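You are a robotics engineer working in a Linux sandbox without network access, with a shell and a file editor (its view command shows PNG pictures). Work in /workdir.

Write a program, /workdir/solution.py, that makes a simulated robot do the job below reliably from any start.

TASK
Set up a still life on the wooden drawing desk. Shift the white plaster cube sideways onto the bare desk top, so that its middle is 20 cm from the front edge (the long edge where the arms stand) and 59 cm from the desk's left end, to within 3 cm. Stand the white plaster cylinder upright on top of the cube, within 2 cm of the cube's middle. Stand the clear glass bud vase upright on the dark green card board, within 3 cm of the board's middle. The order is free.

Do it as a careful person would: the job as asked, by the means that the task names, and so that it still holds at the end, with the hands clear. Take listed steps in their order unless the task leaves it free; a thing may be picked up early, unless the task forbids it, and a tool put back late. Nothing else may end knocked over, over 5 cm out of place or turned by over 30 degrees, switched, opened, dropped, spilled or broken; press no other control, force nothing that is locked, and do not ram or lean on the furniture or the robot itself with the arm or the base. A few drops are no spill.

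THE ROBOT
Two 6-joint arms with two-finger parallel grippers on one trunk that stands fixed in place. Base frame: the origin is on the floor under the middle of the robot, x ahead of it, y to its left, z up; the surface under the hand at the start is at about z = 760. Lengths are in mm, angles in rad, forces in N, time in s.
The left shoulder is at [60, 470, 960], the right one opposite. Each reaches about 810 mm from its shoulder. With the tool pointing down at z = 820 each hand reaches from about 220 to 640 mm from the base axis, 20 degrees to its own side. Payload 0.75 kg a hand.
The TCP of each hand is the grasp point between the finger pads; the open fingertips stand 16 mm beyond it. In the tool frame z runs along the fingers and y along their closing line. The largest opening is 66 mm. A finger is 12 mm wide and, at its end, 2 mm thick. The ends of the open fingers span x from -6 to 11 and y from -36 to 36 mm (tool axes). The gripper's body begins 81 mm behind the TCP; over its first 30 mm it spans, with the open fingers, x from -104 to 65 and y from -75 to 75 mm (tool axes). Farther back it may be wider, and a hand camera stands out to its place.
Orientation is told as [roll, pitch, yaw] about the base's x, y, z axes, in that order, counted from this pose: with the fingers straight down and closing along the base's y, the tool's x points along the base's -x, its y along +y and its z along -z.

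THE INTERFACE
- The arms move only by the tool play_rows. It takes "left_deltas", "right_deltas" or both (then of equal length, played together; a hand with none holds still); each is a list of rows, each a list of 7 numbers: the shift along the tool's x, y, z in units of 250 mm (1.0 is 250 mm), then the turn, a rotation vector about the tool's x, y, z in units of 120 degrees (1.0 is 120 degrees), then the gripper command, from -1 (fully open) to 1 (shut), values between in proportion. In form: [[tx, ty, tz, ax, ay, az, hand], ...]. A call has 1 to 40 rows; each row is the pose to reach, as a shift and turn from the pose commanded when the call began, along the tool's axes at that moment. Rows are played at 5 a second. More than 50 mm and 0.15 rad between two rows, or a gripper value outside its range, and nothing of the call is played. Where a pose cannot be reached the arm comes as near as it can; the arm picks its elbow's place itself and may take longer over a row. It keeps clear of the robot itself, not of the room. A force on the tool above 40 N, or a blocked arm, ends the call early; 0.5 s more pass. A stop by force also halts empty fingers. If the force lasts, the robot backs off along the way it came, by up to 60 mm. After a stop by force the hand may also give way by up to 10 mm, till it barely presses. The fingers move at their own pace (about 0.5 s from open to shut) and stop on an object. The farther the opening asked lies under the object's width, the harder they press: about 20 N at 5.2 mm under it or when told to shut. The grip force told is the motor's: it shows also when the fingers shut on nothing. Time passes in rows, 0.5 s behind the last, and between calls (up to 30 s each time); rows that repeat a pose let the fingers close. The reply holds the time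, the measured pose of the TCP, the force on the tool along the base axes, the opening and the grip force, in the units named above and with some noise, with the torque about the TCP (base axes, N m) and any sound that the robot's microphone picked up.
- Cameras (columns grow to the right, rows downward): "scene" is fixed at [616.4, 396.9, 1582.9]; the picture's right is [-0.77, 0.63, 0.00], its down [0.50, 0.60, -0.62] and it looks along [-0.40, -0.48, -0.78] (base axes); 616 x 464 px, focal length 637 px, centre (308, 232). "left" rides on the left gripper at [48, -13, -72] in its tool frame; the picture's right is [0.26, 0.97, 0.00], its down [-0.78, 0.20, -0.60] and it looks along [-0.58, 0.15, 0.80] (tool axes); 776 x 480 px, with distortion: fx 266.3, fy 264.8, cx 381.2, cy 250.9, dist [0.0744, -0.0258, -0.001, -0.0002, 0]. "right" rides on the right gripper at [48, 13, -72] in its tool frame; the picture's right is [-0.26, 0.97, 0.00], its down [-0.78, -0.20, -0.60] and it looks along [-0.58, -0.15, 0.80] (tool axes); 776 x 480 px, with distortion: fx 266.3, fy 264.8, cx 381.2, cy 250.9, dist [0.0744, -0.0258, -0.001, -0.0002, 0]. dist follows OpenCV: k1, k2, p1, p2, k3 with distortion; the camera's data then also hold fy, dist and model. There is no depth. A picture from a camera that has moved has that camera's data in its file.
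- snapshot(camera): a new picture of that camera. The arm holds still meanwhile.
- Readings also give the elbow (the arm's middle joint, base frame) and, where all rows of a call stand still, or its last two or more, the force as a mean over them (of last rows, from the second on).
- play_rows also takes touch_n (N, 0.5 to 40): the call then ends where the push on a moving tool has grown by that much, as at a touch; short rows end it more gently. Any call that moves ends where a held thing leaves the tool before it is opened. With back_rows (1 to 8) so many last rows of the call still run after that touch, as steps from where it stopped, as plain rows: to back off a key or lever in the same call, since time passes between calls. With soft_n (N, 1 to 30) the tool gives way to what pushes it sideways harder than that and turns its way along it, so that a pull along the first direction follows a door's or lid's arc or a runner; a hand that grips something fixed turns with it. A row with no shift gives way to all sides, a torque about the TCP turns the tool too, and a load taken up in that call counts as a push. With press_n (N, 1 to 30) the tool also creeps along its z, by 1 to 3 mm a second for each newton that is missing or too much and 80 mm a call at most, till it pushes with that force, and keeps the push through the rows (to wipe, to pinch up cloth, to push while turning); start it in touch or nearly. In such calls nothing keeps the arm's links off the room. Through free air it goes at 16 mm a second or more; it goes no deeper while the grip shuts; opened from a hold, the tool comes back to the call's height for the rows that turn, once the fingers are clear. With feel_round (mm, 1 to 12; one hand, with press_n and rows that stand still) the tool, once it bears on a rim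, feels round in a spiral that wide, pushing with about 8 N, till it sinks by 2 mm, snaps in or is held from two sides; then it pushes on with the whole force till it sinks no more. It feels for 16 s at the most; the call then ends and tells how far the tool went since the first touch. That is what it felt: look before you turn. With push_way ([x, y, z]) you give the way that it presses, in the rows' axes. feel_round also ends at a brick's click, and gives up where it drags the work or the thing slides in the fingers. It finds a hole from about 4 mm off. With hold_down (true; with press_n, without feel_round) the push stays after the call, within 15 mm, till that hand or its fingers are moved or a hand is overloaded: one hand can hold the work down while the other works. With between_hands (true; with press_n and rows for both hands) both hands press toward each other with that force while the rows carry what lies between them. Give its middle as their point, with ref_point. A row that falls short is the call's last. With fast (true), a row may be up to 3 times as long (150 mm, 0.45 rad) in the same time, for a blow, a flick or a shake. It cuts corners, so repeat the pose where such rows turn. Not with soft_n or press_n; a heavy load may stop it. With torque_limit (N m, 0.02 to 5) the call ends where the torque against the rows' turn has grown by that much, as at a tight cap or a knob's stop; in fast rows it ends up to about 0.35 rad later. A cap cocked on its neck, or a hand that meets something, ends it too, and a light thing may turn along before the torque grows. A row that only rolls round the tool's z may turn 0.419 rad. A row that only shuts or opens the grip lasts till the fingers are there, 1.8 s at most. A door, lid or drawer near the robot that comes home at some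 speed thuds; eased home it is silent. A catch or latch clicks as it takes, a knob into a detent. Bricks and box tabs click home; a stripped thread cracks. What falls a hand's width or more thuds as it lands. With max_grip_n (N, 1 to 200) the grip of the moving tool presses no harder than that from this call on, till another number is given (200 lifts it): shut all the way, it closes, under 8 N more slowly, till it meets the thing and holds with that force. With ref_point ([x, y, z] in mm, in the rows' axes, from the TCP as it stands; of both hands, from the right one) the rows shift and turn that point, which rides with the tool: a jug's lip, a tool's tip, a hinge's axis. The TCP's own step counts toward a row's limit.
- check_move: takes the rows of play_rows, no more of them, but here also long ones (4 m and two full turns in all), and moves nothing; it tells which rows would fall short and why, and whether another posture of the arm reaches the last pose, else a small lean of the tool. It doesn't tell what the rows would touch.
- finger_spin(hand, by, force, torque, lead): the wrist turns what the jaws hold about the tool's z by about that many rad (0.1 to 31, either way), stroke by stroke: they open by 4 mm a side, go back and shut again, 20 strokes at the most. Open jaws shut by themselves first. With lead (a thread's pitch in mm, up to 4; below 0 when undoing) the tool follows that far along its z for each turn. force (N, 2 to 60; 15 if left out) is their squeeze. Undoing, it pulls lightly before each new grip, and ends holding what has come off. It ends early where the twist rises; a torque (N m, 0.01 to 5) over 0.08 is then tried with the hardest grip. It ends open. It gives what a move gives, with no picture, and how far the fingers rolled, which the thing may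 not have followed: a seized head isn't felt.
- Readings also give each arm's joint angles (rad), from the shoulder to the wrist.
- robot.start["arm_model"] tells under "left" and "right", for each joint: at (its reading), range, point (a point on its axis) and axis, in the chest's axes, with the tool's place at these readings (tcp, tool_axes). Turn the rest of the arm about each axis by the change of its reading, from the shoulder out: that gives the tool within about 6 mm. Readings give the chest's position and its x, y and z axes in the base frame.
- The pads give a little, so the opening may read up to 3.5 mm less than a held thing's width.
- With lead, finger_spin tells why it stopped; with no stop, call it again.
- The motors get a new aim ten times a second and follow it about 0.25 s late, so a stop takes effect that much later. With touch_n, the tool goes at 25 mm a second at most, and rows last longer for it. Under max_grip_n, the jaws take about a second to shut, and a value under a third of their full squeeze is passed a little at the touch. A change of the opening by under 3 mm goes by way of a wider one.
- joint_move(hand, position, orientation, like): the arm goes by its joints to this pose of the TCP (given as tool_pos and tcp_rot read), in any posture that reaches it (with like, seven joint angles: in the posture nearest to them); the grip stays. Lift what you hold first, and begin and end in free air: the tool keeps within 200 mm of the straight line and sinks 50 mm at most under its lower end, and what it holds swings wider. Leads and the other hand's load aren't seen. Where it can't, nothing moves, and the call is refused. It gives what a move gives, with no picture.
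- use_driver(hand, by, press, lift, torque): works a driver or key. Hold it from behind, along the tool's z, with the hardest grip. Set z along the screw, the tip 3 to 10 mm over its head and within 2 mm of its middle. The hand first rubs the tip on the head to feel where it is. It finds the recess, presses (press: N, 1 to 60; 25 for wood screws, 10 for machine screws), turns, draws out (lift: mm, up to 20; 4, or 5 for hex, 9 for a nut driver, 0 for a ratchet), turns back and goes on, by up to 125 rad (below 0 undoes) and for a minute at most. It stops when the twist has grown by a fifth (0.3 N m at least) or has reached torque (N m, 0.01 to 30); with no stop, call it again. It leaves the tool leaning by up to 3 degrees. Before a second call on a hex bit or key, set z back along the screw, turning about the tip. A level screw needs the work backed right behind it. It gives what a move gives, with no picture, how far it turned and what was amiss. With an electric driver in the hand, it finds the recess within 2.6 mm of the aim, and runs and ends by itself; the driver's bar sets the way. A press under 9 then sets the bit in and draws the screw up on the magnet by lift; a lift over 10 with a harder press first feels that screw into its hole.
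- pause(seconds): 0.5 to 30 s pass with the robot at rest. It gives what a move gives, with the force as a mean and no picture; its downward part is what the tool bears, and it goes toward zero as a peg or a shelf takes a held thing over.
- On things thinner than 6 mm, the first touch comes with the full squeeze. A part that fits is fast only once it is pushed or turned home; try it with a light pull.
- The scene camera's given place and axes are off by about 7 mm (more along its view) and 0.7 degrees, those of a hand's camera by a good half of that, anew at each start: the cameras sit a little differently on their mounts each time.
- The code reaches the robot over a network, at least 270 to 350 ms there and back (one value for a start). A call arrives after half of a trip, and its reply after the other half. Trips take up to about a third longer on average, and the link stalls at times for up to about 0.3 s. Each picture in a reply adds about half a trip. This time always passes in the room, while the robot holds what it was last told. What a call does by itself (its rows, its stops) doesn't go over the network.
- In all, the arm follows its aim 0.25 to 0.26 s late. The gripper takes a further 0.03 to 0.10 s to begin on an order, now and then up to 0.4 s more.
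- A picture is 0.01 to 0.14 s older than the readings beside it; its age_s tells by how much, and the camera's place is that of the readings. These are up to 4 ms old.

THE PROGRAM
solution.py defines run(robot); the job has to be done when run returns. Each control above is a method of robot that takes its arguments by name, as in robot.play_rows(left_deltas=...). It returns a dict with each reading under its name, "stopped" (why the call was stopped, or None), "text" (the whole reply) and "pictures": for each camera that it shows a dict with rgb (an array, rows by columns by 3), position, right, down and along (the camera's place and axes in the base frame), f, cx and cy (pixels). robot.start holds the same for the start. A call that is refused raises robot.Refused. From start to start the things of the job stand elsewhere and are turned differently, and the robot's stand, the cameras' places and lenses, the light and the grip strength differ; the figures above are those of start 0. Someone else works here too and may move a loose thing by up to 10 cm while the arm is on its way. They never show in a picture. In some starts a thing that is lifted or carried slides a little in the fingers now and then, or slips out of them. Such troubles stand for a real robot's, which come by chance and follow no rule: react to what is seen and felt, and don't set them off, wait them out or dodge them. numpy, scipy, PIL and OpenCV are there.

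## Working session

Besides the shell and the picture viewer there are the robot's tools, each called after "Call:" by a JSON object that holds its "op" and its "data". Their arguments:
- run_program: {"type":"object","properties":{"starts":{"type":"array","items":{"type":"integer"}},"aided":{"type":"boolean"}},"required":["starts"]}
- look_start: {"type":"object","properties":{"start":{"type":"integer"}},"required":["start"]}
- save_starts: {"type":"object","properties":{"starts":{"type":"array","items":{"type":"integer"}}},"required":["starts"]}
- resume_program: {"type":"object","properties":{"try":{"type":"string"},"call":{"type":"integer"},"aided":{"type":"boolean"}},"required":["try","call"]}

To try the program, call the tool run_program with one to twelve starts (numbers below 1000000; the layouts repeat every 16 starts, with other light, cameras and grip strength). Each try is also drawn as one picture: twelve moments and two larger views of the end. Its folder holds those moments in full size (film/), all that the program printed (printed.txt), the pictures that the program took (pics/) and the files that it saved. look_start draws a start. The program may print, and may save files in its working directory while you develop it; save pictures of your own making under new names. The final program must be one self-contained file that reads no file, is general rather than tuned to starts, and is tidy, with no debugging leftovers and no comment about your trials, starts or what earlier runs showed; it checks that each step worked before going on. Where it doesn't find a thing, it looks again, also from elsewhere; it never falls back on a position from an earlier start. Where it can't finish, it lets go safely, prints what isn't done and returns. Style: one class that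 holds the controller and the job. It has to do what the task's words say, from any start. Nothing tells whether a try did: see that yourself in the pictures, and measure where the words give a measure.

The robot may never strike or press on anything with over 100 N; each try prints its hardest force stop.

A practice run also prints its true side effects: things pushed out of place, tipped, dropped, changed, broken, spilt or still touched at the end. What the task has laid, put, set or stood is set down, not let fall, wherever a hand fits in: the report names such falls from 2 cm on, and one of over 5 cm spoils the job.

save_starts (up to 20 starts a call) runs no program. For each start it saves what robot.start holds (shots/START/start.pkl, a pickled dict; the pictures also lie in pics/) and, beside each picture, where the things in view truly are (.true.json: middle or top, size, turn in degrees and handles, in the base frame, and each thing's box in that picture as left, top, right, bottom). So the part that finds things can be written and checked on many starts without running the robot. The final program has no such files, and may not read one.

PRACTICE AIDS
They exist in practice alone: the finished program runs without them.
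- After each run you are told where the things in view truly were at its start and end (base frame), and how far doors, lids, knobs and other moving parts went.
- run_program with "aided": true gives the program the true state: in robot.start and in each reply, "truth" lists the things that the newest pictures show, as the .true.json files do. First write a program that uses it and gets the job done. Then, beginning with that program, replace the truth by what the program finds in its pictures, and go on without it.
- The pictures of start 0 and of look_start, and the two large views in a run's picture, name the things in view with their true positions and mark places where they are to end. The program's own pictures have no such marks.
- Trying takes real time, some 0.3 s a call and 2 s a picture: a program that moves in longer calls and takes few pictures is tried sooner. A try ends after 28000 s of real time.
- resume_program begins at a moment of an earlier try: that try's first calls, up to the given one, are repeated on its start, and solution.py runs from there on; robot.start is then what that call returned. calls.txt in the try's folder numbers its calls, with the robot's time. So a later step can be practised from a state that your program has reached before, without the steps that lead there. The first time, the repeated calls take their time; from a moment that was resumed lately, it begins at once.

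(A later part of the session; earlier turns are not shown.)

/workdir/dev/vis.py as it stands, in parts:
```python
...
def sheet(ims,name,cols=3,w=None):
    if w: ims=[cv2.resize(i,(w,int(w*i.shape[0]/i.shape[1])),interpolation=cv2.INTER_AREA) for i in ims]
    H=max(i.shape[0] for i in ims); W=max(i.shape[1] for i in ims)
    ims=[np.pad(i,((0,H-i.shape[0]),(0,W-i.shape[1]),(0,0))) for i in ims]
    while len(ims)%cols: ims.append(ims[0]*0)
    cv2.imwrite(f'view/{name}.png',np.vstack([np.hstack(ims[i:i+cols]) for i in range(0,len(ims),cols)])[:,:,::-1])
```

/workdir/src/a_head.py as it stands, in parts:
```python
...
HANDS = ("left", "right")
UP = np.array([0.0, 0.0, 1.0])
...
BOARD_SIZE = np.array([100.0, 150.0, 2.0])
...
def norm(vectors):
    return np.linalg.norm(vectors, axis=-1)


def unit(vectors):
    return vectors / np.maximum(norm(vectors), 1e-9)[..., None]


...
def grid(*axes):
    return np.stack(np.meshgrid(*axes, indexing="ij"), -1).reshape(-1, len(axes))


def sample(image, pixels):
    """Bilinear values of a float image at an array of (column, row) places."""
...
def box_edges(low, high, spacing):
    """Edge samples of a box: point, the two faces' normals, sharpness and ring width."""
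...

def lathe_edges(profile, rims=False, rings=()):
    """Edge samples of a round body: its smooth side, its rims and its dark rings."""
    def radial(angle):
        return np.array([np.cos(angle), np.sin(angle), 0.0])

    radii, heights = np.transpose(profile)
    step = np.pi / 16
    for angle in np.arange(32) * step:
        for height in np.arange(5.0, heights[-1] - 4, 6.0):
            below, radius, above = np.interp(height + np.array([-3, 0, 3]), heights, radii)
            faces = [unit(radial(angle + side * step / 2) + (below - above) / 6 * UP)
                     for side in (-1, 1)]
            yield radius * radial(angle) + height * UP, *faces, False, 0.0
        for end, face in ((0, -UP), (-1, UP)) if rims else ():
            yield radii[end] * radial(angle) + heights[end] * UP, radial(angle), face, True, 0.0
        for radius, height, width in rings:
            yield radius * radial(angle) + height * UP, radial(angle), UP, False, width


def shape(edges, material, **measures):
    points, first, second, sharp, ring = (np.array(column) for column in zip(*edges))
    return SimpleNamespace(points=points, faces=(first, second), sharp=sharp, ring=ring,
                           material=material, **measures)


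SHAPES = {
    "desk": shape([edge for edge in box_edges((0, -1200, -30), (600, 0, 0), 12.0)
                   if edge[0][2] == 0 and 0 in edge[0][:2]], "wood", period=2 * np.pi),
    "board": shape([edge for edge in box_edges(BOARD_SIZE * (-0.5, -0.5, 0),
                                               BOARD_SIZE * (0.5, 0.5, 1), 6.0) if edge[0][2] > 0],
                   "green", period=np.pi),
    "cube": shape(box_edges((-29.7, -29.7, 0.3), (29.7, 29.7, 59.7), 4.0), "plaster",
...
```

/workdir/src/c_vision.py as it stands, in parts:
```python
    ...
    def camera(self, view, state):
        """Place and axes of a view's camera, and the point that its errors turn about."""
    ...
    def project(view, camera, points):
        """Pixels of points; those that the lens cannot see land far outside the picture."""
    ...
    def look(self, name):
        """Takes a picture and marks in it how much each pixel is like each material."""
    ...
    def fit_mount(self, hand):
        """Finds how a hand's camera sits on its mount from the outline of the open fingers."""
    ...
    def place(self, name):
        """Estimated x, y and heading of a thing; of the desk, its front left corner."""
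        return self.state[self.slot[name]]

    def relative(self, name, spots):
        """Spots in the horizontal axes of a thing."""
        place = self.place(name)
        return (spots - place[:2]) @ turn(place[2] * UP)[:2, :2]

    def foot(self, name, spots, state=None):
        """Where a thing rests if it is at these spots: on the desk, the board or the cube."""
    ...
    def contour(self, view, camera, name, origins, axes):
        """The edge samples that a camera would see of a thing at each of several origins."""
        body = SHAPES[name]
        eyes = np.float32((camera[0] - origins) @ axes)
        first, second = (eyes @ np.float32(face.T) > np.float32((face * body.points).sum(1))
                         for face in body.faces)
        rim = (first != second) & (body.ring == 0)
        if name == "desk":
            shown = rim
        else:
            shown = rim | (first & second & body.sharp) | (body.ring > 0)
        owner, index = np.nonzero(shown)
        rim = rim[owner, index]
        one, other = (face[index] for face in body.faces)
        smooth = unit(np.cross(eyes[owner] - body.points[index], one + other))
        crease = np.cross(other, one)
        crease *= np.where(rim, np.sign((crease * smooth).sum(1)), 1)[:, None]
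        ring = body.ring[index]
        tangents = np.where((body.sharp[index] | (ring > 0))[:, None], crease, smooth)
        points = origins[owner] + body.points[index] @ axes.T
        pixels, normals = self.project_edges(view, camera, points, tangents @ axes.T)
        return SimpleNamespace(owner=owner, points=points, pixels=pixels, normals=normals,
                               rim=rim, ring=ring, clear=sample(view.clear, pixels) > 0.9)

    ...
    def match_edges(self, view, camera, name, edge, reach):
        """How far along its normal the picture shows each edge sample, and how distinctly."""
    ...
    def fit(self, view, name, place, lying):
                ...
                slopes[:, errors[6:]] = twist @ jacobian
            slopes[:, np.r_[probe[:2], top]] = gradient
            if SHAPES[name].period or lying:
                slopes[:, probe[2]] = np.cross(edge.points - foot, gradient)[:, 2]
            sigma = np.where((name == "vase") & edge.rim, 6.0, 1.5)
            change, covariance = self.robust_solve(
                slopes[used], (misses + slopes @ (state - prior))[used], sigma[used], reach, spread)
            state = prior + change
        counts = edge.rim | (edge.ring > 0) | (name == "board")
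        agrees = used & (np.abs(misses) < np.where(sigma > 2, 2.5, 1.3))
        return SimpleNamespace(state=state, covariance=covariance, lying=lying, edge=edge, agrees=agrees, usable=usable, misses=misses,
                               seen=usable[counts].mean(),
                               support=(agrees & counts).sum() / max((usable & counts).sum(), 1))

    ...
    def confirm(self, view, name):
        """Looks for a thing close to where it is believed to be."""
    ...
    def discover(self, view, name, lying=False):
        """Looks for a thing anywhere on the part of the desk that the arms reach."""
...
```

```bash
cd /workdir; sed -i 's/^JOINT_FRICTION = .*/JOINT_FRICTION = np.array([0.0025, 0.0185, 0.008, 0.0035, 0.003, 0.003])/' src/a_head.py
cat > dev/off.py <<'E'
import sys,time,pickle,json,importlib.util,os
import numpy as np, cv2
sys.path.insert(0,'dev')
from vis import sheet
np.set_printoptions(suppress=True,linewidth=200)
src=''.join(open('src/'+f).read() for f in sorted(os.listdir('src')) if f[0] in 'abc')
exec(compile(src,'core','exec'))
NAMES={'plaster cube':'cube','plaster cylinder':'cylinder','bud vase':'vase','mount board':'board','desk front strip':'desk'}
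def truths(th):
    T={}
    for t in th:
        n=NAMES.get(t['name'])
        if n and n not in T: T[n]=np.array(t['centre'][:2]) if n!='desk' else np.array(t['top'][:2])+[-135,685]
    return T
class Stub:
    def __init__(s,start): s.start=start; s.cur=start
    def snapshot(s,camera): return s.cur
def overlay(im,found,k=1):
    e=found.edge
    for u,a,us in zip(e.pixels,found.agrees,found.usable):
        if us: cv2.circle(im,tuple(np.int32((u+.5)*k*16-8)),int(8*k**.5),(0,200,0) if a else (255,0,0),-1,cv2.LINE_AA,4)
class Dbg(StillLife):
    def fit(s,view,name,place,lying):
        f=super().fit(view,name,place,lying); s.fits.append(f); return f
    def accept(s,name,found):
        s.got=found; super().accept(name,found)
if __name__=='__main__':
  verbose='-v' in sys.argv
  for run in sys.argv[1:]:
    if run[0]=='-': continue
    L=pickle.load(open(f'runs/{run}/log.pkl','rb')); R=Stub(L[0][1]); s=Dbg(R); T=truths(R.start['truth']); ims=[]
    print('==',run,[s.fit_mount(h) for h in HANDS])
    for i,(c,r) in enumerate(L[1:]):
        R.cur=r; s.reading.update(r); t0=time.time(); v=s.look(c); im=r['pictures'][c]['rgb'].copy(); line=f'{i} {c[0]}'
        for n in SHAPES:
            s.fits=[]; s.got=None
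            ok=s.confirm(v,n) if n in s.known else s.discover(v,n)
            if ok:
                f=s.got; overlay(im,f); e=s.place(n)[:2]-T[n]
                line+=f' | {n[:3]} {e[0]:.0f},{e[1]:.0f} s{f.support:.2f} v{f.seen:.1f}'+(f' g{f.gap[1]:.0f}' if hasattr(f,'gap') else '')
            elif n in s.known:
                b=[f for f in s.fits if f and f.seen>.4]
                if b: line+=f' | {n[:3]} NO {max(f.support for f in b):.2f}'
        if verbose: print(line,'%.1fs'%(time.time()-t0))
        ims.append(im)
    print({n:(s.place(n)[:2]-T[n]).round(1).tolist() for n in SHAPES},'yaw %.2f'%np.degrees(s.place('desk')[2]),'top',s.state[s.slot['top']].round(1))
    print('  board in desk',(s.relative('desk',s.place('board')[:2])-[210,-730]).round(1),*[np.degrees(s.state[s.slot[h][6:]]).round(1) for h in HANDS])
    sheet(ims[:12],run,4,480)
E
python3 dev/off.py -v 004_start1
```

```text
== 004_start1 [np.True_, np.True_]
0 l | des 126,-8 s1.00 v1.0 5.0s
1 l | des 121,8 s1.00 v0.3 g1 0.7s
2 l | des 126,7 s0.94 v1.0 g0 | cub 19,6 s0.82 v1.0 | vas 2,15 s0.88 v1.0 6.9s
3 l | des 120,4 s0.89 v0.5 g0 | cyl 3,8 s0.93 v0.9 | vas -1,9 s0.86 v1.0 g4 3.6s
4 l | cub 8,10 s0.99 v1.0 g1 | cyl 3,9 s0.95 v0.6 g0 | vas NO 0.50 2.2s
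5 l | des 124,6 s0.92 v1.0 g1 | cub 8,10 s0.74 v0.6 g1 | cyl 3,9 s0.89 v0.5 g0 | vas -1,11 s0.76 v1.0 g0 2.7s
6 s | des 123,6 s0.99 v0.5 g17 | boa 8,5 s1.00 v0.7 | cub 3,6 s1.00 v1.0 g2 | cyl 0,6 s1.00 v1.0 g1 | vas -2,3 s0.83 v0.7 g4 2.4s
7 r | des 130,3 s0.86 v1.0 g2 | boa -2,5 s1.00 v0.7 g1 | cub -1,5 s1.00 v1.0 g8 | cyl -2,4 s0.93 v0.7 g5 | vas -3,2 s0.71 v1.0 g0 0.6s
8 r | boa -5,4 s0.99 v0.8 g2 | cub -4,3 s1.00 v1.0 g1 | cyl -4,2 s0.89 v1.0 g0 0.4s
9 r | des NO 0.39 | boa -5,3 s1.00 v1.0 g2 | cub -5,3 s0.98 v1.0 g1 | cyl -4,3 s0.97 v1.0 g1 | vas -5,1 s0.81 v1.0 g1 0.6s
10 r | des NO 0.56 | boa -5,3 s1.00 v0.4 g0 | cub -5,3 s0.98 v1.0 g0 | cyl -4,3 s1.00 v0.9 g0 | vas NO 0.51 0.6s
11 r | des NO 0.43 | boa -5,3 s0.88 v0.4 g0 | cub -4,3 s0.90 v1.0 g0 | cyl -4,3 s1.00 v0.8 g1 | vas -8,-20 s0.71 v1.0 g30 0.6s
12 r | des NO 0.64 | cub -4,3 s0.87 v1.0 g0 | cyl -4,4 s1.00 v0.6 g1 | vas NO 0.63 0.6s
13 r | des 134,1 s0.97 v0.7 g0 | boa -4,3 s0.93 v0.6 g0 | cub -5,3 s1.00 v1.0 g0 | cyl -4,3 s1.00 v0.8 g0 | vas NO 0.62 0.6s
14 r | des 136,0 s0.78 v0.7 g0 | boa -5,2 s0.98 v0.7 g2 | cub -4,3 s1.00 v1.0 g3 | vas NO 0.63 0.5s
15 s | des 136,-0 s1.00 v0.5 g48 | boa -5,3 s1.00 v0.7 g3 | cub -5,2 s1.00 v1.0 g8 | cyl -5,2 s1.00 v1.0 g1 | vas -5,1 s0.84 v0.7 g32 0.6s
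16 l | des 137,-0 s1.00 v0.2 g0 | boa -4,3 s1.00 v0.5 g0 | cub -5,1 s1.00 v0.6 g5 | vas -3,-0 s0.80 v0.7 g2 0.5s
17 l | des 139,1 s0.96 v0.2 g1 | boa -4,3 s1.00 v0.5 g0 | cub -4,1 s1.00 v0.4 g1 | vas -3,-0 s0.71 v1.0 g0 0.6s
18 l | des 139,0 s1.00 v0.4 g1 | boa -4,3 s0.97 v0.4 g0 | cub -4,-0 s0.98 v0.6 g2 | vas -3,-0 s0.69 v1.0 g0 0.5s
19 l | boa -4,3 s0.98 v0.5 g0 | cub -4,0 s0.98 v0.5 g2 | vas NO 0.64 0.5s
20 l | boa NO 0.38 | cub -4,0 s0.85 v0.6 g1 | cyl -3,1 s0.98 v1.0 g1 | vas NO 0.49 0.6s
21 l | cub NO 0.55 | cyl -3,1 s0.98 v1.0 g0 | vas -4,-0 s0.67 v0.7 g6 0.5s
{'desk': [138.1, -0.3], 'board': [-4.4, 3.0], 'cube': [-4.1, -0.0], 'cylinder': [-1.9, 0.9], 'vase': [-3.9, -0.2]} yaw -0.52 top [759.8]
  board in desk [-135.9    3.9] [-1.  -0.4  0.7  2.  -1.   1.6] [-0.7 -0.3  0.3  2.6  0.5 -1.9]
```

View /workdir/view/004_start1.png

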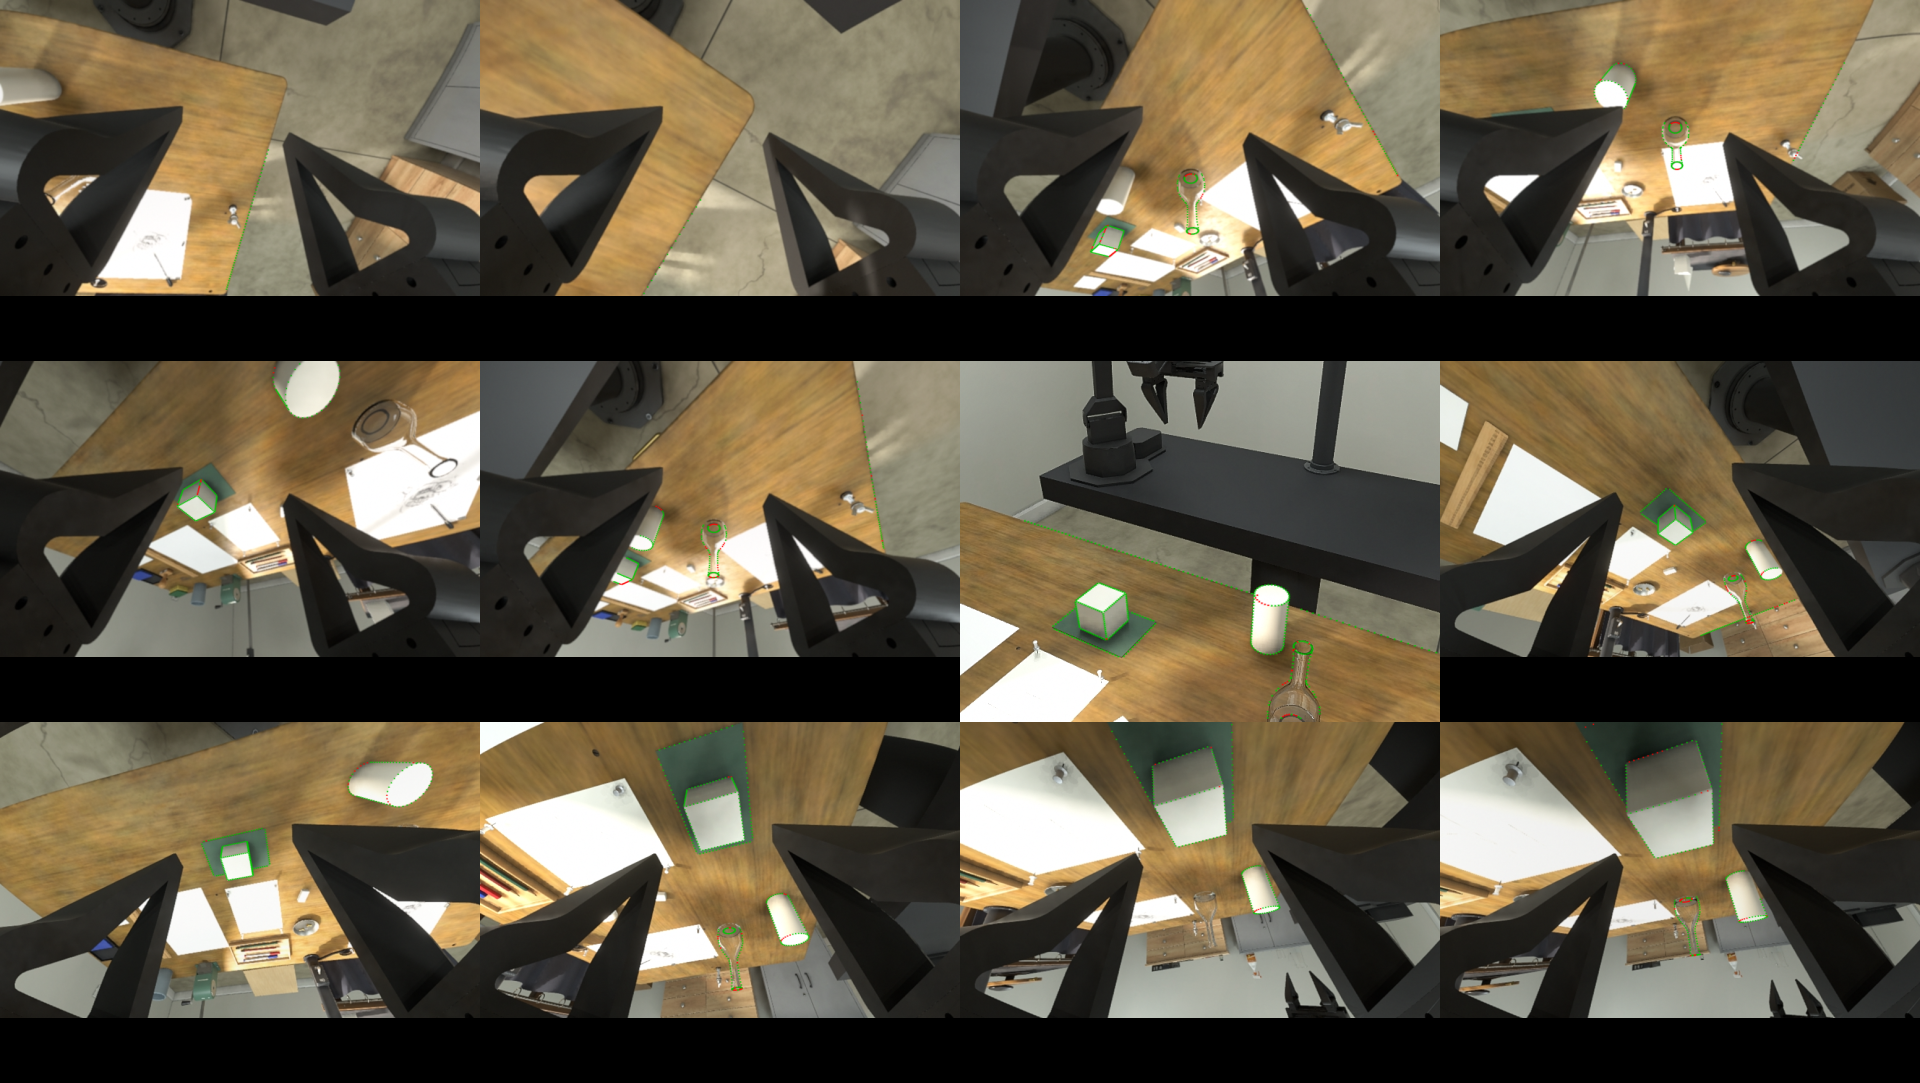

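```bash
cd /workdir; python3 - <<'E'
p='src/c_vision.py'; s=open(p).read()
s=s.replace('''        if name == "desk":
            shown = rim
        else:
            shown = rim | (first & second & body.sharp) | (body.ring > 0)
        owner, index = np.nonzero(shown)
''','''        owner, index = np.nonzero(rim | (first & second & body.sharp) | (body.ring > 0))
''')
s=s.replace('''        return SimpleNamespace(owner=owner, points=points, pixels=pixels, normals=normals,
                               rim=rim, ring=ring, clear=sample(view.clear, pixels) > 0.9)''','''        clear = (sample(view.clear, pixels) > 0.9) & (rim | (name != "desk"))
        return SimpleNamespace(owner=owner, points=points, pixels=pixels, normals=normals,
                               rim=rim | (name == "desk"), ring=ring, clear=clear)''')
s=s.replace(''' | (name == "board")\n        agrees''','''\n        agrees''')
open(p,'w').write(s)
p='src/a_head.py'; s=open(p).read()
s=s.replace('''    "board": shape([edge for edge in box_edges(BOARD_SIZE * (-0.5, -0.5, 0),
                                               BOARD_SIZE * (0.5, 0.5, 1), 6.0) if edge[0][2] > 0],
                   "green", period=np.pi),''','''    "board": shape(sheet_edges(BOARD_SIZE), "green", period=np.pi),''')
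s=s.replace('''def lathe_edges''','''def sheet_edges(size):
    """Edge samples of a thin sheet, whose whole border is outline from anywhere above."""
    for point, one, other, *kind in box_edges(size * (-0.5, -0.5, 0), size * (0.5, 0.5, 0.8), 6.0):
        if point[2] > 0:
            yield point, UP, unit(one + other - 50 * UP), *kind


def lathe_edges''')
open(p,'w').write(s)
E
sed -i 's/crease = np.cross(other, one)/crease = unit(np.cross(other, one))/' src/c_vision.py
cat > dev/a.py <<'E'
from off import *
tiles=[];side=[]
for run in ['004_start1','004_start5','004_start13','004_start15']:
    L=pickle.load(open(f'runs/{run}/log.pkl','rb')); R=Stub(L[0][1]); s=Dbg(R); T=truths(R.start['truth'])
    [s.fit_mount(h) for h in HANDS]
    for i,(c,r) in enumerate(L[1:]):
        R.cur=r; s.reading.update(r); v=s.look(c); s.fits=[]
        for n in SHAPES:
            ok=s.confirm(v,n) if n in s.known else (i in(0,3,6,7,8) and s.discover(v,n))
        if 'vase' in s.known and i in (6,12,16,18):
            cam=s.camera(v,s.state); foot=s.foot('vase',s.place('vase')[:2]); lat=unit(np.cross(UP,foot-cam[0]))
            g=grid(np.arange(175,-35,-.5),np.arange(-50,50,.5)); X=foot+g[:,:1]*UP+g[:,1:]*lat
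            im=sample(r['pictures'][c]['rgb'].astype(np.float32),s.project(v,cam,X)).reshape(420,200,3).astype(np.uint8).copy()
            e=s.contour(v,cam,'vase',foot[None],np.eye(3)); nrm=np.cross(lat,UP); d=e.points-cam[0]; P=cam[0]+d*(((foot-cam[0])@nrm)/(d@nrm))[:,None]-foot
            for p in P: cv2.circle(im,(int(round((p@lat+50)*2)),int(round((175-p[2])*2))),1,(0,0,255),-1)
            tiles.append(im)
sheet(tiles,'v',8)
E
python3 dev/a.py
```

```text
(no output)
```

View /workdir/view/v.png

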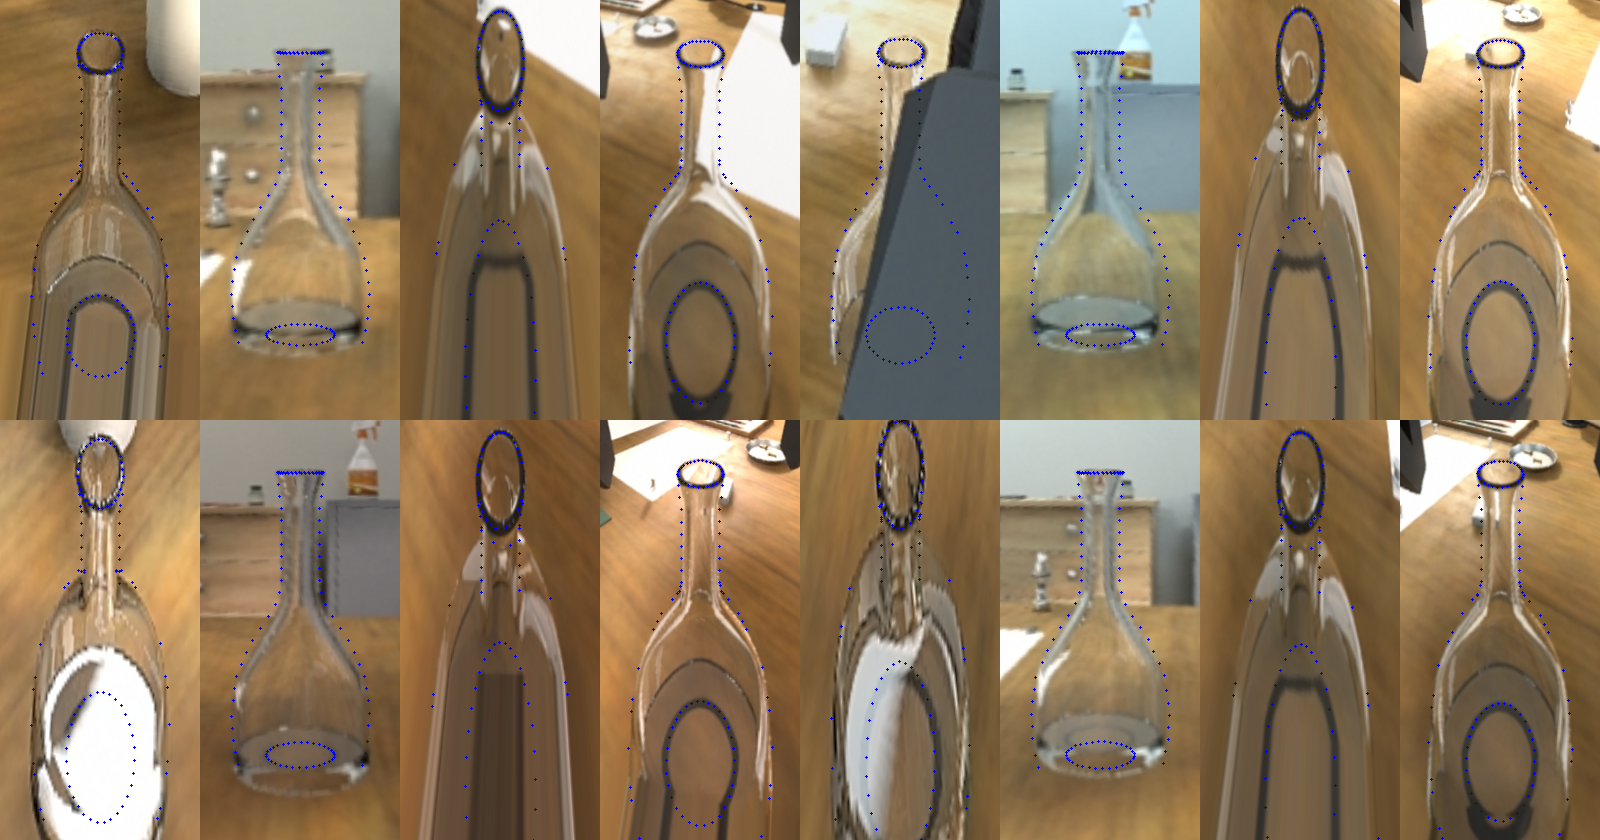

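```bash
cd /workdir; python3 - <<'E'
import re
p='src/a_head.py'; s=open(p).read()
s=re.sub(r'VASE_PROFILE = .*?\]\n','''VASE_PROFILE = [(31.0, 0.0), (33.5, 15.0), (33.5, 30.0), (31.0, 46.0), (22.0, 65.0),
                (12.0, 81.0), (8.5, 92.0), (8.5, 130.0), (11.5, 150.0)]\n''',s,1,re.S)
open(p,'w').write(s)
E
cat > dev/a.py <<'E'
from off import *
rows=[];maps={0:[],1:[]};el=[]
for run in ['004_start1','004_start2','004_start5','004_start8','004_start13','004_start15']:
    L=pickle.load(open(f'runs/{run}/log.pkl','rb')); R=Stub(L[0][1]); s=Dbg(R); T=truths(R.start['truth'])
    [s.fit_mount(h) for h in HANDS]
    for n in SHAPES:
        if n=='vase': continue
        s.known.add(n); k=s.slot[n]; s.state[k]=[*T[n],0]; s.covariance[k,k]=[.2,.2,1e-6]
    for rep in (0,1):
      for i,(c,r) in enumerate(L[1:]):
        R.cur=r; s.reading.update(r); v=s.look(c); s.fits=[]
        cnt=sum(s.confirm(v,n) for n in list(SHAPES)[:4])
        if rep==0 or cnt<2: continue
        cam=s.camera(v,s.state); foot=s.foot('vase',T['vase']); d=cam[0]-foot
        if norm(d)/v.picture['f']>1.8: continue
        e=s.contour(v,cam,'vase',foot[None],np.eye(3))
        if e.clear.mean()<.8: continue
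        m,st=s.match_edges(v,cam,'vase',e,4)
        k=e.rim&e.clear&(st>.07)
        rows+=list(zip((e.points[k,2]-foot[2]).round(),(m*norm(e.points-cam[0])/v.picture['f'])[k]))
        a=np.arange(64)*np.pi/32; el.append((np.degrees(np.arcsin(d[2]/norm(d))),c[0]))
        for j,(rs,zs) in enumerate(((np.arange(9,14,.25),np.arange(142,156,.5)),(np.arange(12,22,.5),np.arange(-12,20,1)))):
            g=grid(rs,zs); X=foot+np.stack([g[:,:1]*np.cos(a),g[:,:1]*np.sin(a),g[:,1:]+0*a],-1)
            val=sample(np.log(v.grey+20),s.project(v,cam,X)).mean(1); maps[j].append((*g[val.argmin()],np.median(val)-val.min()))
    print(run,*[np.degrees(s.state[s.slot[h][6:]]).round(1) for h in HANDS],{n:(s.place(n)[:2]-T[n]).round(1).tolist() for n in s.known},s.state[s.slot['top']].round(1))
rows=np.array(rows); print([(int(z),round(float(np.median(rows[rows[:,0]==z,1])),1)) for z in np.unique(rows[:,0])])
E=np.array([e[0] for e in el]); 
for lo,hi in((0,45),(45,55),(55,65),(65,90)):
    k=(E>lo)&(E<=hi); print(lo,hi,k.sum(),np.median(np.array(maps[0])[k],0).round(2),np.median(np.array(maps[1])[k],0).round(2))
E
python3 dev/a.py
```

```text
004_start1 [-0.9 -0.3  0.4  2.  -0.8  1.4] [-1.  -0.2  0.1  2.5  0.4 -2.2] {'cylinder': [-0.2, 0.4], 'board': [-1.3, 1.9], 'cube': [-1.0, -0.5], 'desk': [1.5, 0.4]} [759.8]
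004_start2 [ 0.2  0.  -0.1 -0.6  0.7 -1. ] [ 0.4  0.6 -0.7 -1.9  1.3 -2.1] {'cylinder': [-1.1, -1.3], 'board': [-1.6, 0.5], 'cube': [-1.2, -1.6], 'desk': [-0.7, 0.5]} [758.9]
004_start5 [ 0.8 -0.1  0.2 -2.3 -0.2 -0.2] [ 1.8  0.6 -0.4 -4.9 -0.2 -5.5] {'cylinder': [-0.1, -1.8], 'board': [-0.6, 0.2], 'cube': [-0.0, -1.7], 'desk': [-1.3, -0.6]} [757.8]
004_start8 [-1.   0.9 -1.   3.6  1.9  0.4] [ 0.1  0.6 -0.8 -1.2  1.9 -2. ] {'cylinder': [-1.2, 0.1], 'board': [-1.7, -0.1], 'cube': [-1.9, 0.4], 'desk': [-0.4, 1.2]} [759.3]
004_start13 [-0.6 -0.6  0.9 -0.2 -2.7  0.3] [ 1.   0.   0.6 -1.5 -1.9 -0.6] {'cylinder': [1.4, 0.1], 'board': [-0.7, 1.7], 'cube': [0.6, 0.4], 'desk': [2.6, 0.5]} [758.]
004_start15 [ 0.  -0.3  0.5 -0.6 -1.5 -1.3] [-0.4 -0.1  0.2  0.8 -0.   3.2] {'cylinder': [1.0, -0.7], 'board': [-0.8, 1.0], 'cube': [0.2, -1.1], 'desk': [2.4, 0.5]} [758.2]
[(5, 1.6), (11, 0.9), (17, 0.6), (23, 0.0), (29, -0.3), (35, -0.2), (41, 1.0), (47, 0.3), (53, 0.7), (59, 0.2), (65, -1.2), (71, -1.4), (77, -1.6), (83, -0.9), (89, -0.7), (95, -0.3), (101, -0.8), (107, -0.8), (113, -0.9), (119, -1.0), (125, -1.2), (131, -1.1), (137, -1.3), (143, -1.1)]
0 45 24 [ 11.12 150.25   0.14] [18.   -4.    0.09]
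45 55 11 [ 10.75 150.5    0.21] [18.5  4.   0.2]
55 65 21 [ 11.25 150.     0.31] [18.    4.    0.23]
65 90 10 [ 11.   152.     0.27] [17.25  3.5   0.19]<stdin>:3: DeprecationWarning: 'count' is passed as positional argument
```

```bash
cd /workdir; python3 - <<'E'
import re
p='src/a_head.py'; s=open(p).read()
s=re.sub(r'VASE_PROFILE = .*?\]\n','''VASE_PROFILE = [(32.0, 0.0), (34.0, 15.0), (33.5, 30.0), (31.5, 46.0), (21.0, 65.0),
                (11.0, 81.0), (8.0, 92.0), (7.7, 130.0), (10.5, 150.0)]\n''',s,count=1,flags=re.S)
s=re.sub(r'VASE_RINGS = .*','VASE_RINGS = [(11.1, 149.3, 1.2), (18.0, 3.0, 1.3)]',s)
s=re.sub(r'JOINT_OFFSET_SIGMA = .*','JOINT_OFFSET_SIGMA = np.radians([1.0, 0.6, 0.7, 2.6, 1.7, 2.8])',s)
open(p,'w').write(s)
E
cat > dev/a.py <<'E'
from off import *
import off
from multiprocessing import Pool
cv2.setNumThreads(1)
def trial(a):
  half,dz,bs,cr=a
  SHAPES['cube'].points=shape(box_edges((-29.7,-29.7,.3),(29.7,29.7,59.7),4.),'').points; SHAPES['cube'].points=(SHAPES['cube'].points-30*UP)*half/29.7+30*UP
  SHAPES['desk'].points[:,2]=dz
  SHAPES['board'].points=shape(sheet_edges(BOARD_SIZE+[bs,bs,0]),'').points
  SHAPES['cylinder'].points=shape(lathe_edges([(cr,0),(cr,100)],True),'').points
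  out=[];G=[]
  for run in ['004_start1','004_start2','004_start5','004_start8','004_start13','004_start15']:
    L=pickle.load(open(f'runs/{run}/log.pkl','rb')); R=Stub(L[0][1]); s=Dbg(R); T=truths(R.start['truth'])
    [s.fit_mount(h) for h in HANDS]
    for n in list(SHAPES)[:4]:
        s.known.add(n); k=s.slot[n]; s.state[k]=[*T[n],0]; s.covariance[k,k]=[400,400,1e-2]
    for i,(c,r) in enumerate(L[1:]):
        R.cur=r; s.reading.update(r); v=s.look(c); s.fits=[]
        for n in list(SHAPES)[:4]:
            if s.confirm(v,n): G.append(min(s.got.gap[1],20))
    P={n:s.place(n)[:2]-T[n] for n in s.known}
    out.append([*(P['cube']-P['board']),*(P['cylinder']-P['board']),*(s.relative('desk',s.place('board')[:2])-[210,-730]),*s.state[s.slot['top']]])
  return a,np.mean(out,0).round(1),np.std(out,0).round(1),np.mean(G).round(2)
with Pool(2) as p:
  for r in p.imap(trial,[(29.7,0,0,27),(29.7,-3,0,27),(30,-3,0,27),(29.4,-3,0,27),(29.7,-3,1,27),(29.7,-6,0,27)]): print(*r)
E
export OMP_NUM_THREADS=1 OPENBLAS_NUM_THREADS=1; time python3 dev/a.py
```

```text
(29.7, 0, 0, 27) [  0.6  -1.6   1.8  -1.2  -1.1   0.5 758.8] [0.4 1.  0.5 0.7 0.7 0.9 0.7] 0.84
(29.7, -3, 0, 27) [  0.6  -1.5   1.9  -1.1  -0.3  -2.8 758.2] [0.4 1.  0.4 0.6 0.5 0.8 0.6] 0.85
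(30, -3, 0, 27) [  0.6  -2.1   1.3  -0.6   0.3  -3.4 757.6] [0.5 1.1 0.5 0.6 0.6 0.7 0.6] 1.0
(29.4, -3, 0, 27) [  0.5  -1.    2.6  -1.7  -1.   -2.  758.9] [0.3 1.  0.4 0.7 0.5 0.9 0.6] 0.86
(29.7, -3, 1, 27) [  0.6  -1.3   1.5  -0.4   0.   -3.7 758.1] [0.4 0.9 0.4 0.7 0.4 0.6 0.7] 0.74
(29.7, -6, 0, 27) [  0.6  -1.5   2.1  -1.1   0.2  -6.1 757.8] [0.5 1.  0.4 0.6 0.6 0.8 0.6] 1.08
real	3m56.951s
user	7m31.588s
sys	0m13.873s
```

```bash
cd /workdir && ls -la . src dev runs | head -100 && cat src/a_head.py
```

```text
.:
total 72
drwxr-xr-x  9 agent agent  4096 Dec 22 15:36 .
drwxr-xr-x 22 root  root   4096 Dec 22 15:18 ..
drwxr-xr-x  2 agent agent  4096 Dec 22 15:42 dev
drwxr-xr-x  2 agent agent  4096 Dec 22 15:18 pics
drwxr-xr-x 12 agent agent  4096 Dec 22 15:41 runs
drwxr-xr-x 18 agent agent  4096 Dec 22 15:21 shots
-rw-r--r--  1 agent agent 33762 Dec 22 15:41 solution.py
drwxr-xr-x  2 agent agent  4096 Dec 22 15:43 src
drwxr-xr-x  3 agent agent  4096 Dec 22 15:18 start0
drwxr-xr-x  2 agent agent  4096 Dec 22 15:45 view

dev:
total 40
drwxr-xr-x 2 agent agent 4096 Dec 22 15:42 .
drwxr-xr-x 9 agent agent 4096 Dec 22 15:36 ..
-rw-r--r-- 1 agent agent 1450 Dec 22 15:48 a.py
-rw-r--r-- 1 agent agent 1665 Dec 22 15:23 base.py
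-rw-r--r-- 1 agent agent 3894 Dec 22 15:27 err.py
-rw-r--r-- 1 agent agent 3712 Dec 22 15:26 fing.py
-rw-r--r-- 1 agent agent  588 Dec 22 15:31 kin.py
-rw-r--r-- 1 agent agent 2510 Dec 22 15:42 off.py
-rw-r--r-- 1 agent agent  836 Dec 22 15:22 summ.py
-rw-r--r-- 1 agent agent 2288 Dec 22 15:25 vis.py

runs:
total 48
drwxr-xr-x 12 agent agent 4096 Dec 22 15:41 .
drwxr-xr-x  9 agent agent 4096 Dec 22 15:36 ..
drwxr-xr-x  4 agent agent 4096 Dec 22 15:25 002_start0
drwxr-xr-x  4 agent agent 4096 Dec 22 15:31 003_start4
drwxr-xr-x  4 agent agent 4096 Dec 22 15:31 003_start6
drwxr-xr-x  4 agent agent 4096 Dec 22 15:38 004_start1
drwxr-xr-x  4 agent agent 4096 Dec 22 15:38 004_start13
drwxr-xr-x  4 agent agent 4096 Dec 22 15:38 004_start15
drwxr-xr-x  4 agent agent 4096 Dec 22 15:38 004_start2
drwxr-xr-x  4 agent agent 4096 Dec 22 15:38 004_start5
drwxr-xr-x  4 agent agent 4096 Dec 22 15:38 004_start8
drwxr-xr-x  4 agent agent 4096 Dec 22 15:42 005_start8

src:
total 52
drwxr-xr-x 2 agent agent  4096 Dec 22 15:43 .
drwxr-xr-x 9 agent agent  4096 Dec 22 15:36 ..
-rw-r--r-- 1 agent agent  6872 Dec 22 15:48 a_head.py
-rw-r--r-- 1 agent agent  6987 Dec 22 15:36 b_kin.py
-rw-r--r-- 1 agent agent 19313 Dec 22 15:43 c_vision.py
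-rw-r--r-- 1 agent agent  1848 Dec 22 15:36 z_explore.py
-rw-r--r-- 1 agent agent   710 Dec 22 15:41 z_id.py
"""Sets up a still life: cube onto the bare desk, cylinder onto the cube, vase onto the board.

Things are found by matching their outlines to the pictures. Each match also feeds a Kalman
filter that holds the arms' joint offsets, so that all motion is given in one true frame.
Lengths are in mm and angles in rad.
"""
from itertools import product
from types import SimpleNamespace

import cv2
import numpy as np
from scipy.spatial.transform import Rotation

HANDS = ("left", "right")
UP = np.array([0.0, 0.0, 1.0])
DESK_HEIGHT = 760.0
CUBE_FROM_FRONT, CUBE_FROM_LEFT = 200.0, 590.0

CUBE_SIDE = 60.0
BOARD_SIZE = np.array([100.0, 150.0, 2.0])
CYLINDER_PROFILE = [(27.0, 0.0), (27.0, 100.0)]
VASE_PROFILE = [(32.0, 0.0), (34.0, 15.0), (33.5, 30.0), (31.5, 46.0), (21.0, 65.0),
                (11.0, 81.0), (8.0, 92.0), (7.7, 130.0), (10.5, 150.0)]
VASE_RINGS = [(11.1, 149.3, 1.2), (18.0, 3.0, 1.3)]
FINGER_EDGES = [((15.2, 14.6, -14.0), (9.0, 2.2, 16.0), 24),
                ((8.0, 0.0, 16.0), (0.2, 0.0, 16.0), 6),
                ((-0.8, 0.0, 16.0), (-14.7, 3.8, -24.0), 24)]

JOINT_FRICTION = np.array([0.0025, 0.0185, 0.008, 0.0035, 0.003, 0.003])
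JOINT_OFFSET_SIGMA = np.radians([1.0, 0.6, 0.7, 2.6, 1.7, 2.8])
HAND_FLEX_SIGMA = np.array([1.5, 1.5, 1.5, 0.006, 0.006, 0.006])
SCENE_MOUNT_SIGMA = np.array([7.0, 7.0, 7.0, 0.01, 0.01, 0.01])
HAND_MOUNT_SIGMA = np.array([4.0, 4.0, 4.0, 0.005, 0.005, 0.005])
UNKNOWN_PLACE_SIGMA = np.array([60.0, 60.0, 0.3])


def turn(vector):
    """Rotation matrix of a rotation vector."""
    return Rotation.from_rotvec(vector).as_matrix()


def turn_vector(matrix):
    return Rotation.from_matrix(matrix).as_rotvec()


def euler(axes, *angles):
    """Rotation matrices of successive turns about moving axes; the angles may be arrays."""
    angles = np.stack(np.broadcast_arrays(*angles), -1)
    matrices = Rotation.from_euler(axes, angles.reshape(-1, len(axes))).as_matrix()
    return matrices.reshape(*angles.shape[:-1], 3, 3)


def tool_axes(yaw, tilt):
    """Axes of a tool whose fingers point down, swung by tilt toward the heading yaw."""
    return euler("ZY", yaw, np.pi - np.asarray(tilt))


def norm(vectors):
    return np.linalg.norm(vectors, axis=-1)


def unit(vectors):
    return vectors / np.maximum(norm(vectors), 1e-9)[..., None]


def wrap(angle, period=2 * np.pi):
    return (angle + period / 2) % period - period / 2


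def grid(*axes):
    return np.stack(np.meshgrid(*axes, indexing="ij"), -1).reshape(-1, len(axes))


def sample(image, pixels):
    """Bilinear values of a float image at an array of (column, row) places."""
    flat = pixels.reshape(-1, 2).astype(np.float32)
    padded = np.pad(flat, ((0, 1024 - len(flat) % 1024), (0, 0))).reshape(-1, 1024, 2)
    values = cv2.remap(image, padded, None, cv2.INTER_LINEAR, borderMode=cv2.BORDER_REPLICATE)
    values = values.reshape(-1, *image.shape[2:])[:len(flat)]
    return values.reshape(*pixels.shape[:-1], *image.shape[2:])


def ramp(values, low, high):
    return np.clip((values - low) / (high - low), 0, 1).astype(np.float32)


def box_edges(low, high, spacing):
    """Edge samples of a box: point, the two faces' normals, sharpness and ring width."""
    low, high, axes = np.array(low, float), np.array(high, float), np.eye(3)
    middle, half = (low + high) / 2, (high - low) / 2
    for axis, first, second in product(range(3), (-1, 1), (-1, 1)):
        faces = first * axes[axis - 2], second * axes[axis - 1]
        for along in np.linspace(-0.9, 0.9, int(2 * half[axis] / spacing)):
            yield middle + half * (along * axes[axis] + faces[0] + faces[1]), *faces, True, 0.0


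def sheet_edges(size):
    """Edge samples of a thin sheet, whose whole border is outline from anywhere above."""
    for point, one, other, *kind in box_edges(size * (-0.5, -0.5, 0), size * (0.5, 0.5, 0.8), 6.0):
        if point[2] > 0:
            yield point, UP, unit(one + other - 50 * UP), *kind


def lathe_edges(profile, rims=False, rings=()):
    """Edge samples of a round body: its smooth side, its rims and its dark rings."""
    def radial(angle):
        return np.array([np.cos(angle), np.sin(angle), 0.0])

    radii, heights = np.transpose(profile)
    step = np.pi / 16
    for angle in np.arange(32) * step:
        for height in np.arange(5.0, heights[-1] - 4, 6.0):
            below, radius, above = np.interp(height + np.array([-3, 0, 3]), heights, radii)
            faces = [unit(radial(angle + side * step / 2) + (below - above) / 6 * UP)
                     for side in (-1, 1)]
            yield radius * radial(angle) + height * UP, *faces, False, 0.0
        for end, face in ((0, -UP), (-1, UP)) if rims else ():
            yield radii[end] * radial(angle) + heights[end] * UP, radial(angle), face, True, 0.0
        for radius, height, width in rings:
            yield radius * radial(angle) + height * UP, radial(angle), UP, False, width


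def shape(edges, material, **measures):
    points, first, second, sharp, ring = (np.array(column) for column in zip(*edges))
    return SimpleNamespace(points=points, faces=(first, second), sharp=sharp, ring=ring,
                           material=material, **measures)


SHAPES = {
    "desk": shape([edge for edge in box_edges((0, -1200, -30), (600, 0, 0), 12.0)
                   if edge[0][2] == 0 and 0 in edge[0][:2]], "wood", period=2 * np.pi),
    "board": shape(sheet_edges(BOARD_SIZE), "green", period=np.pi),
    "cube": shape(box_edges((-29.7, -29.7, 0.3), (29.7, 29.7, 59.7), 4.0), "plaster",
                  period=np.pi / 2, radius=42.0, height=60.0, grip_height=36.0, grip_width=60.0),
    "cylinder": shape(lathe_edges(CYLINDER_PROFILE, rims=True), "plaster",
                      period=0.0, radius=27.0, height=100.0, grip_height=66.0, grip_width=54.0),
    "vase": shape(lathe_edges(VASE_PROFILE, rings=VASE_RINGS), "glass",
                  period=0.0, radius=34.5, height=150.0, grip_height=118.0, grip_width=19.0),
}


class StillLife:
    """The controller and the job. A step that goes wrong raises RuntimeError."""

    def __init__(self, robot):
        self.robot = robot
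        self.reading = dict(robot.start)
        self.arms = {hand: self.describe_arm(hand) for hand in HANDS}
        self.known = set()
        self.lying = set()

        sigmas = {"scene": SCENE_MOUNT_SIGMA, "top": [4.0], "probe": UNKNOWN_PLACE_SIGMA}
        sigmas.update({hand: np.r_[HAND_FLEX_SIGMA, JOINT_OFFSET_SIGMA] for hand in HANDS})
        sigmas.update({name: UNKNOWN_PLACE_SIGMA for name in SHAPES})
        ends = np.cumsum([len(sigma) for sigma in sigmas.values()])
        self.slot = {key: np.arange(end - len(sigmas[key]), end) for key, end in zip(sigmas, ends)}
        self.covariance = np.diag(np.concatenate(list(sigmas.values())) ** 2)
        self.state = np.zeros(ends[-1])
        self.state[self.slot["top"]] = DESK_HEIGHT
```

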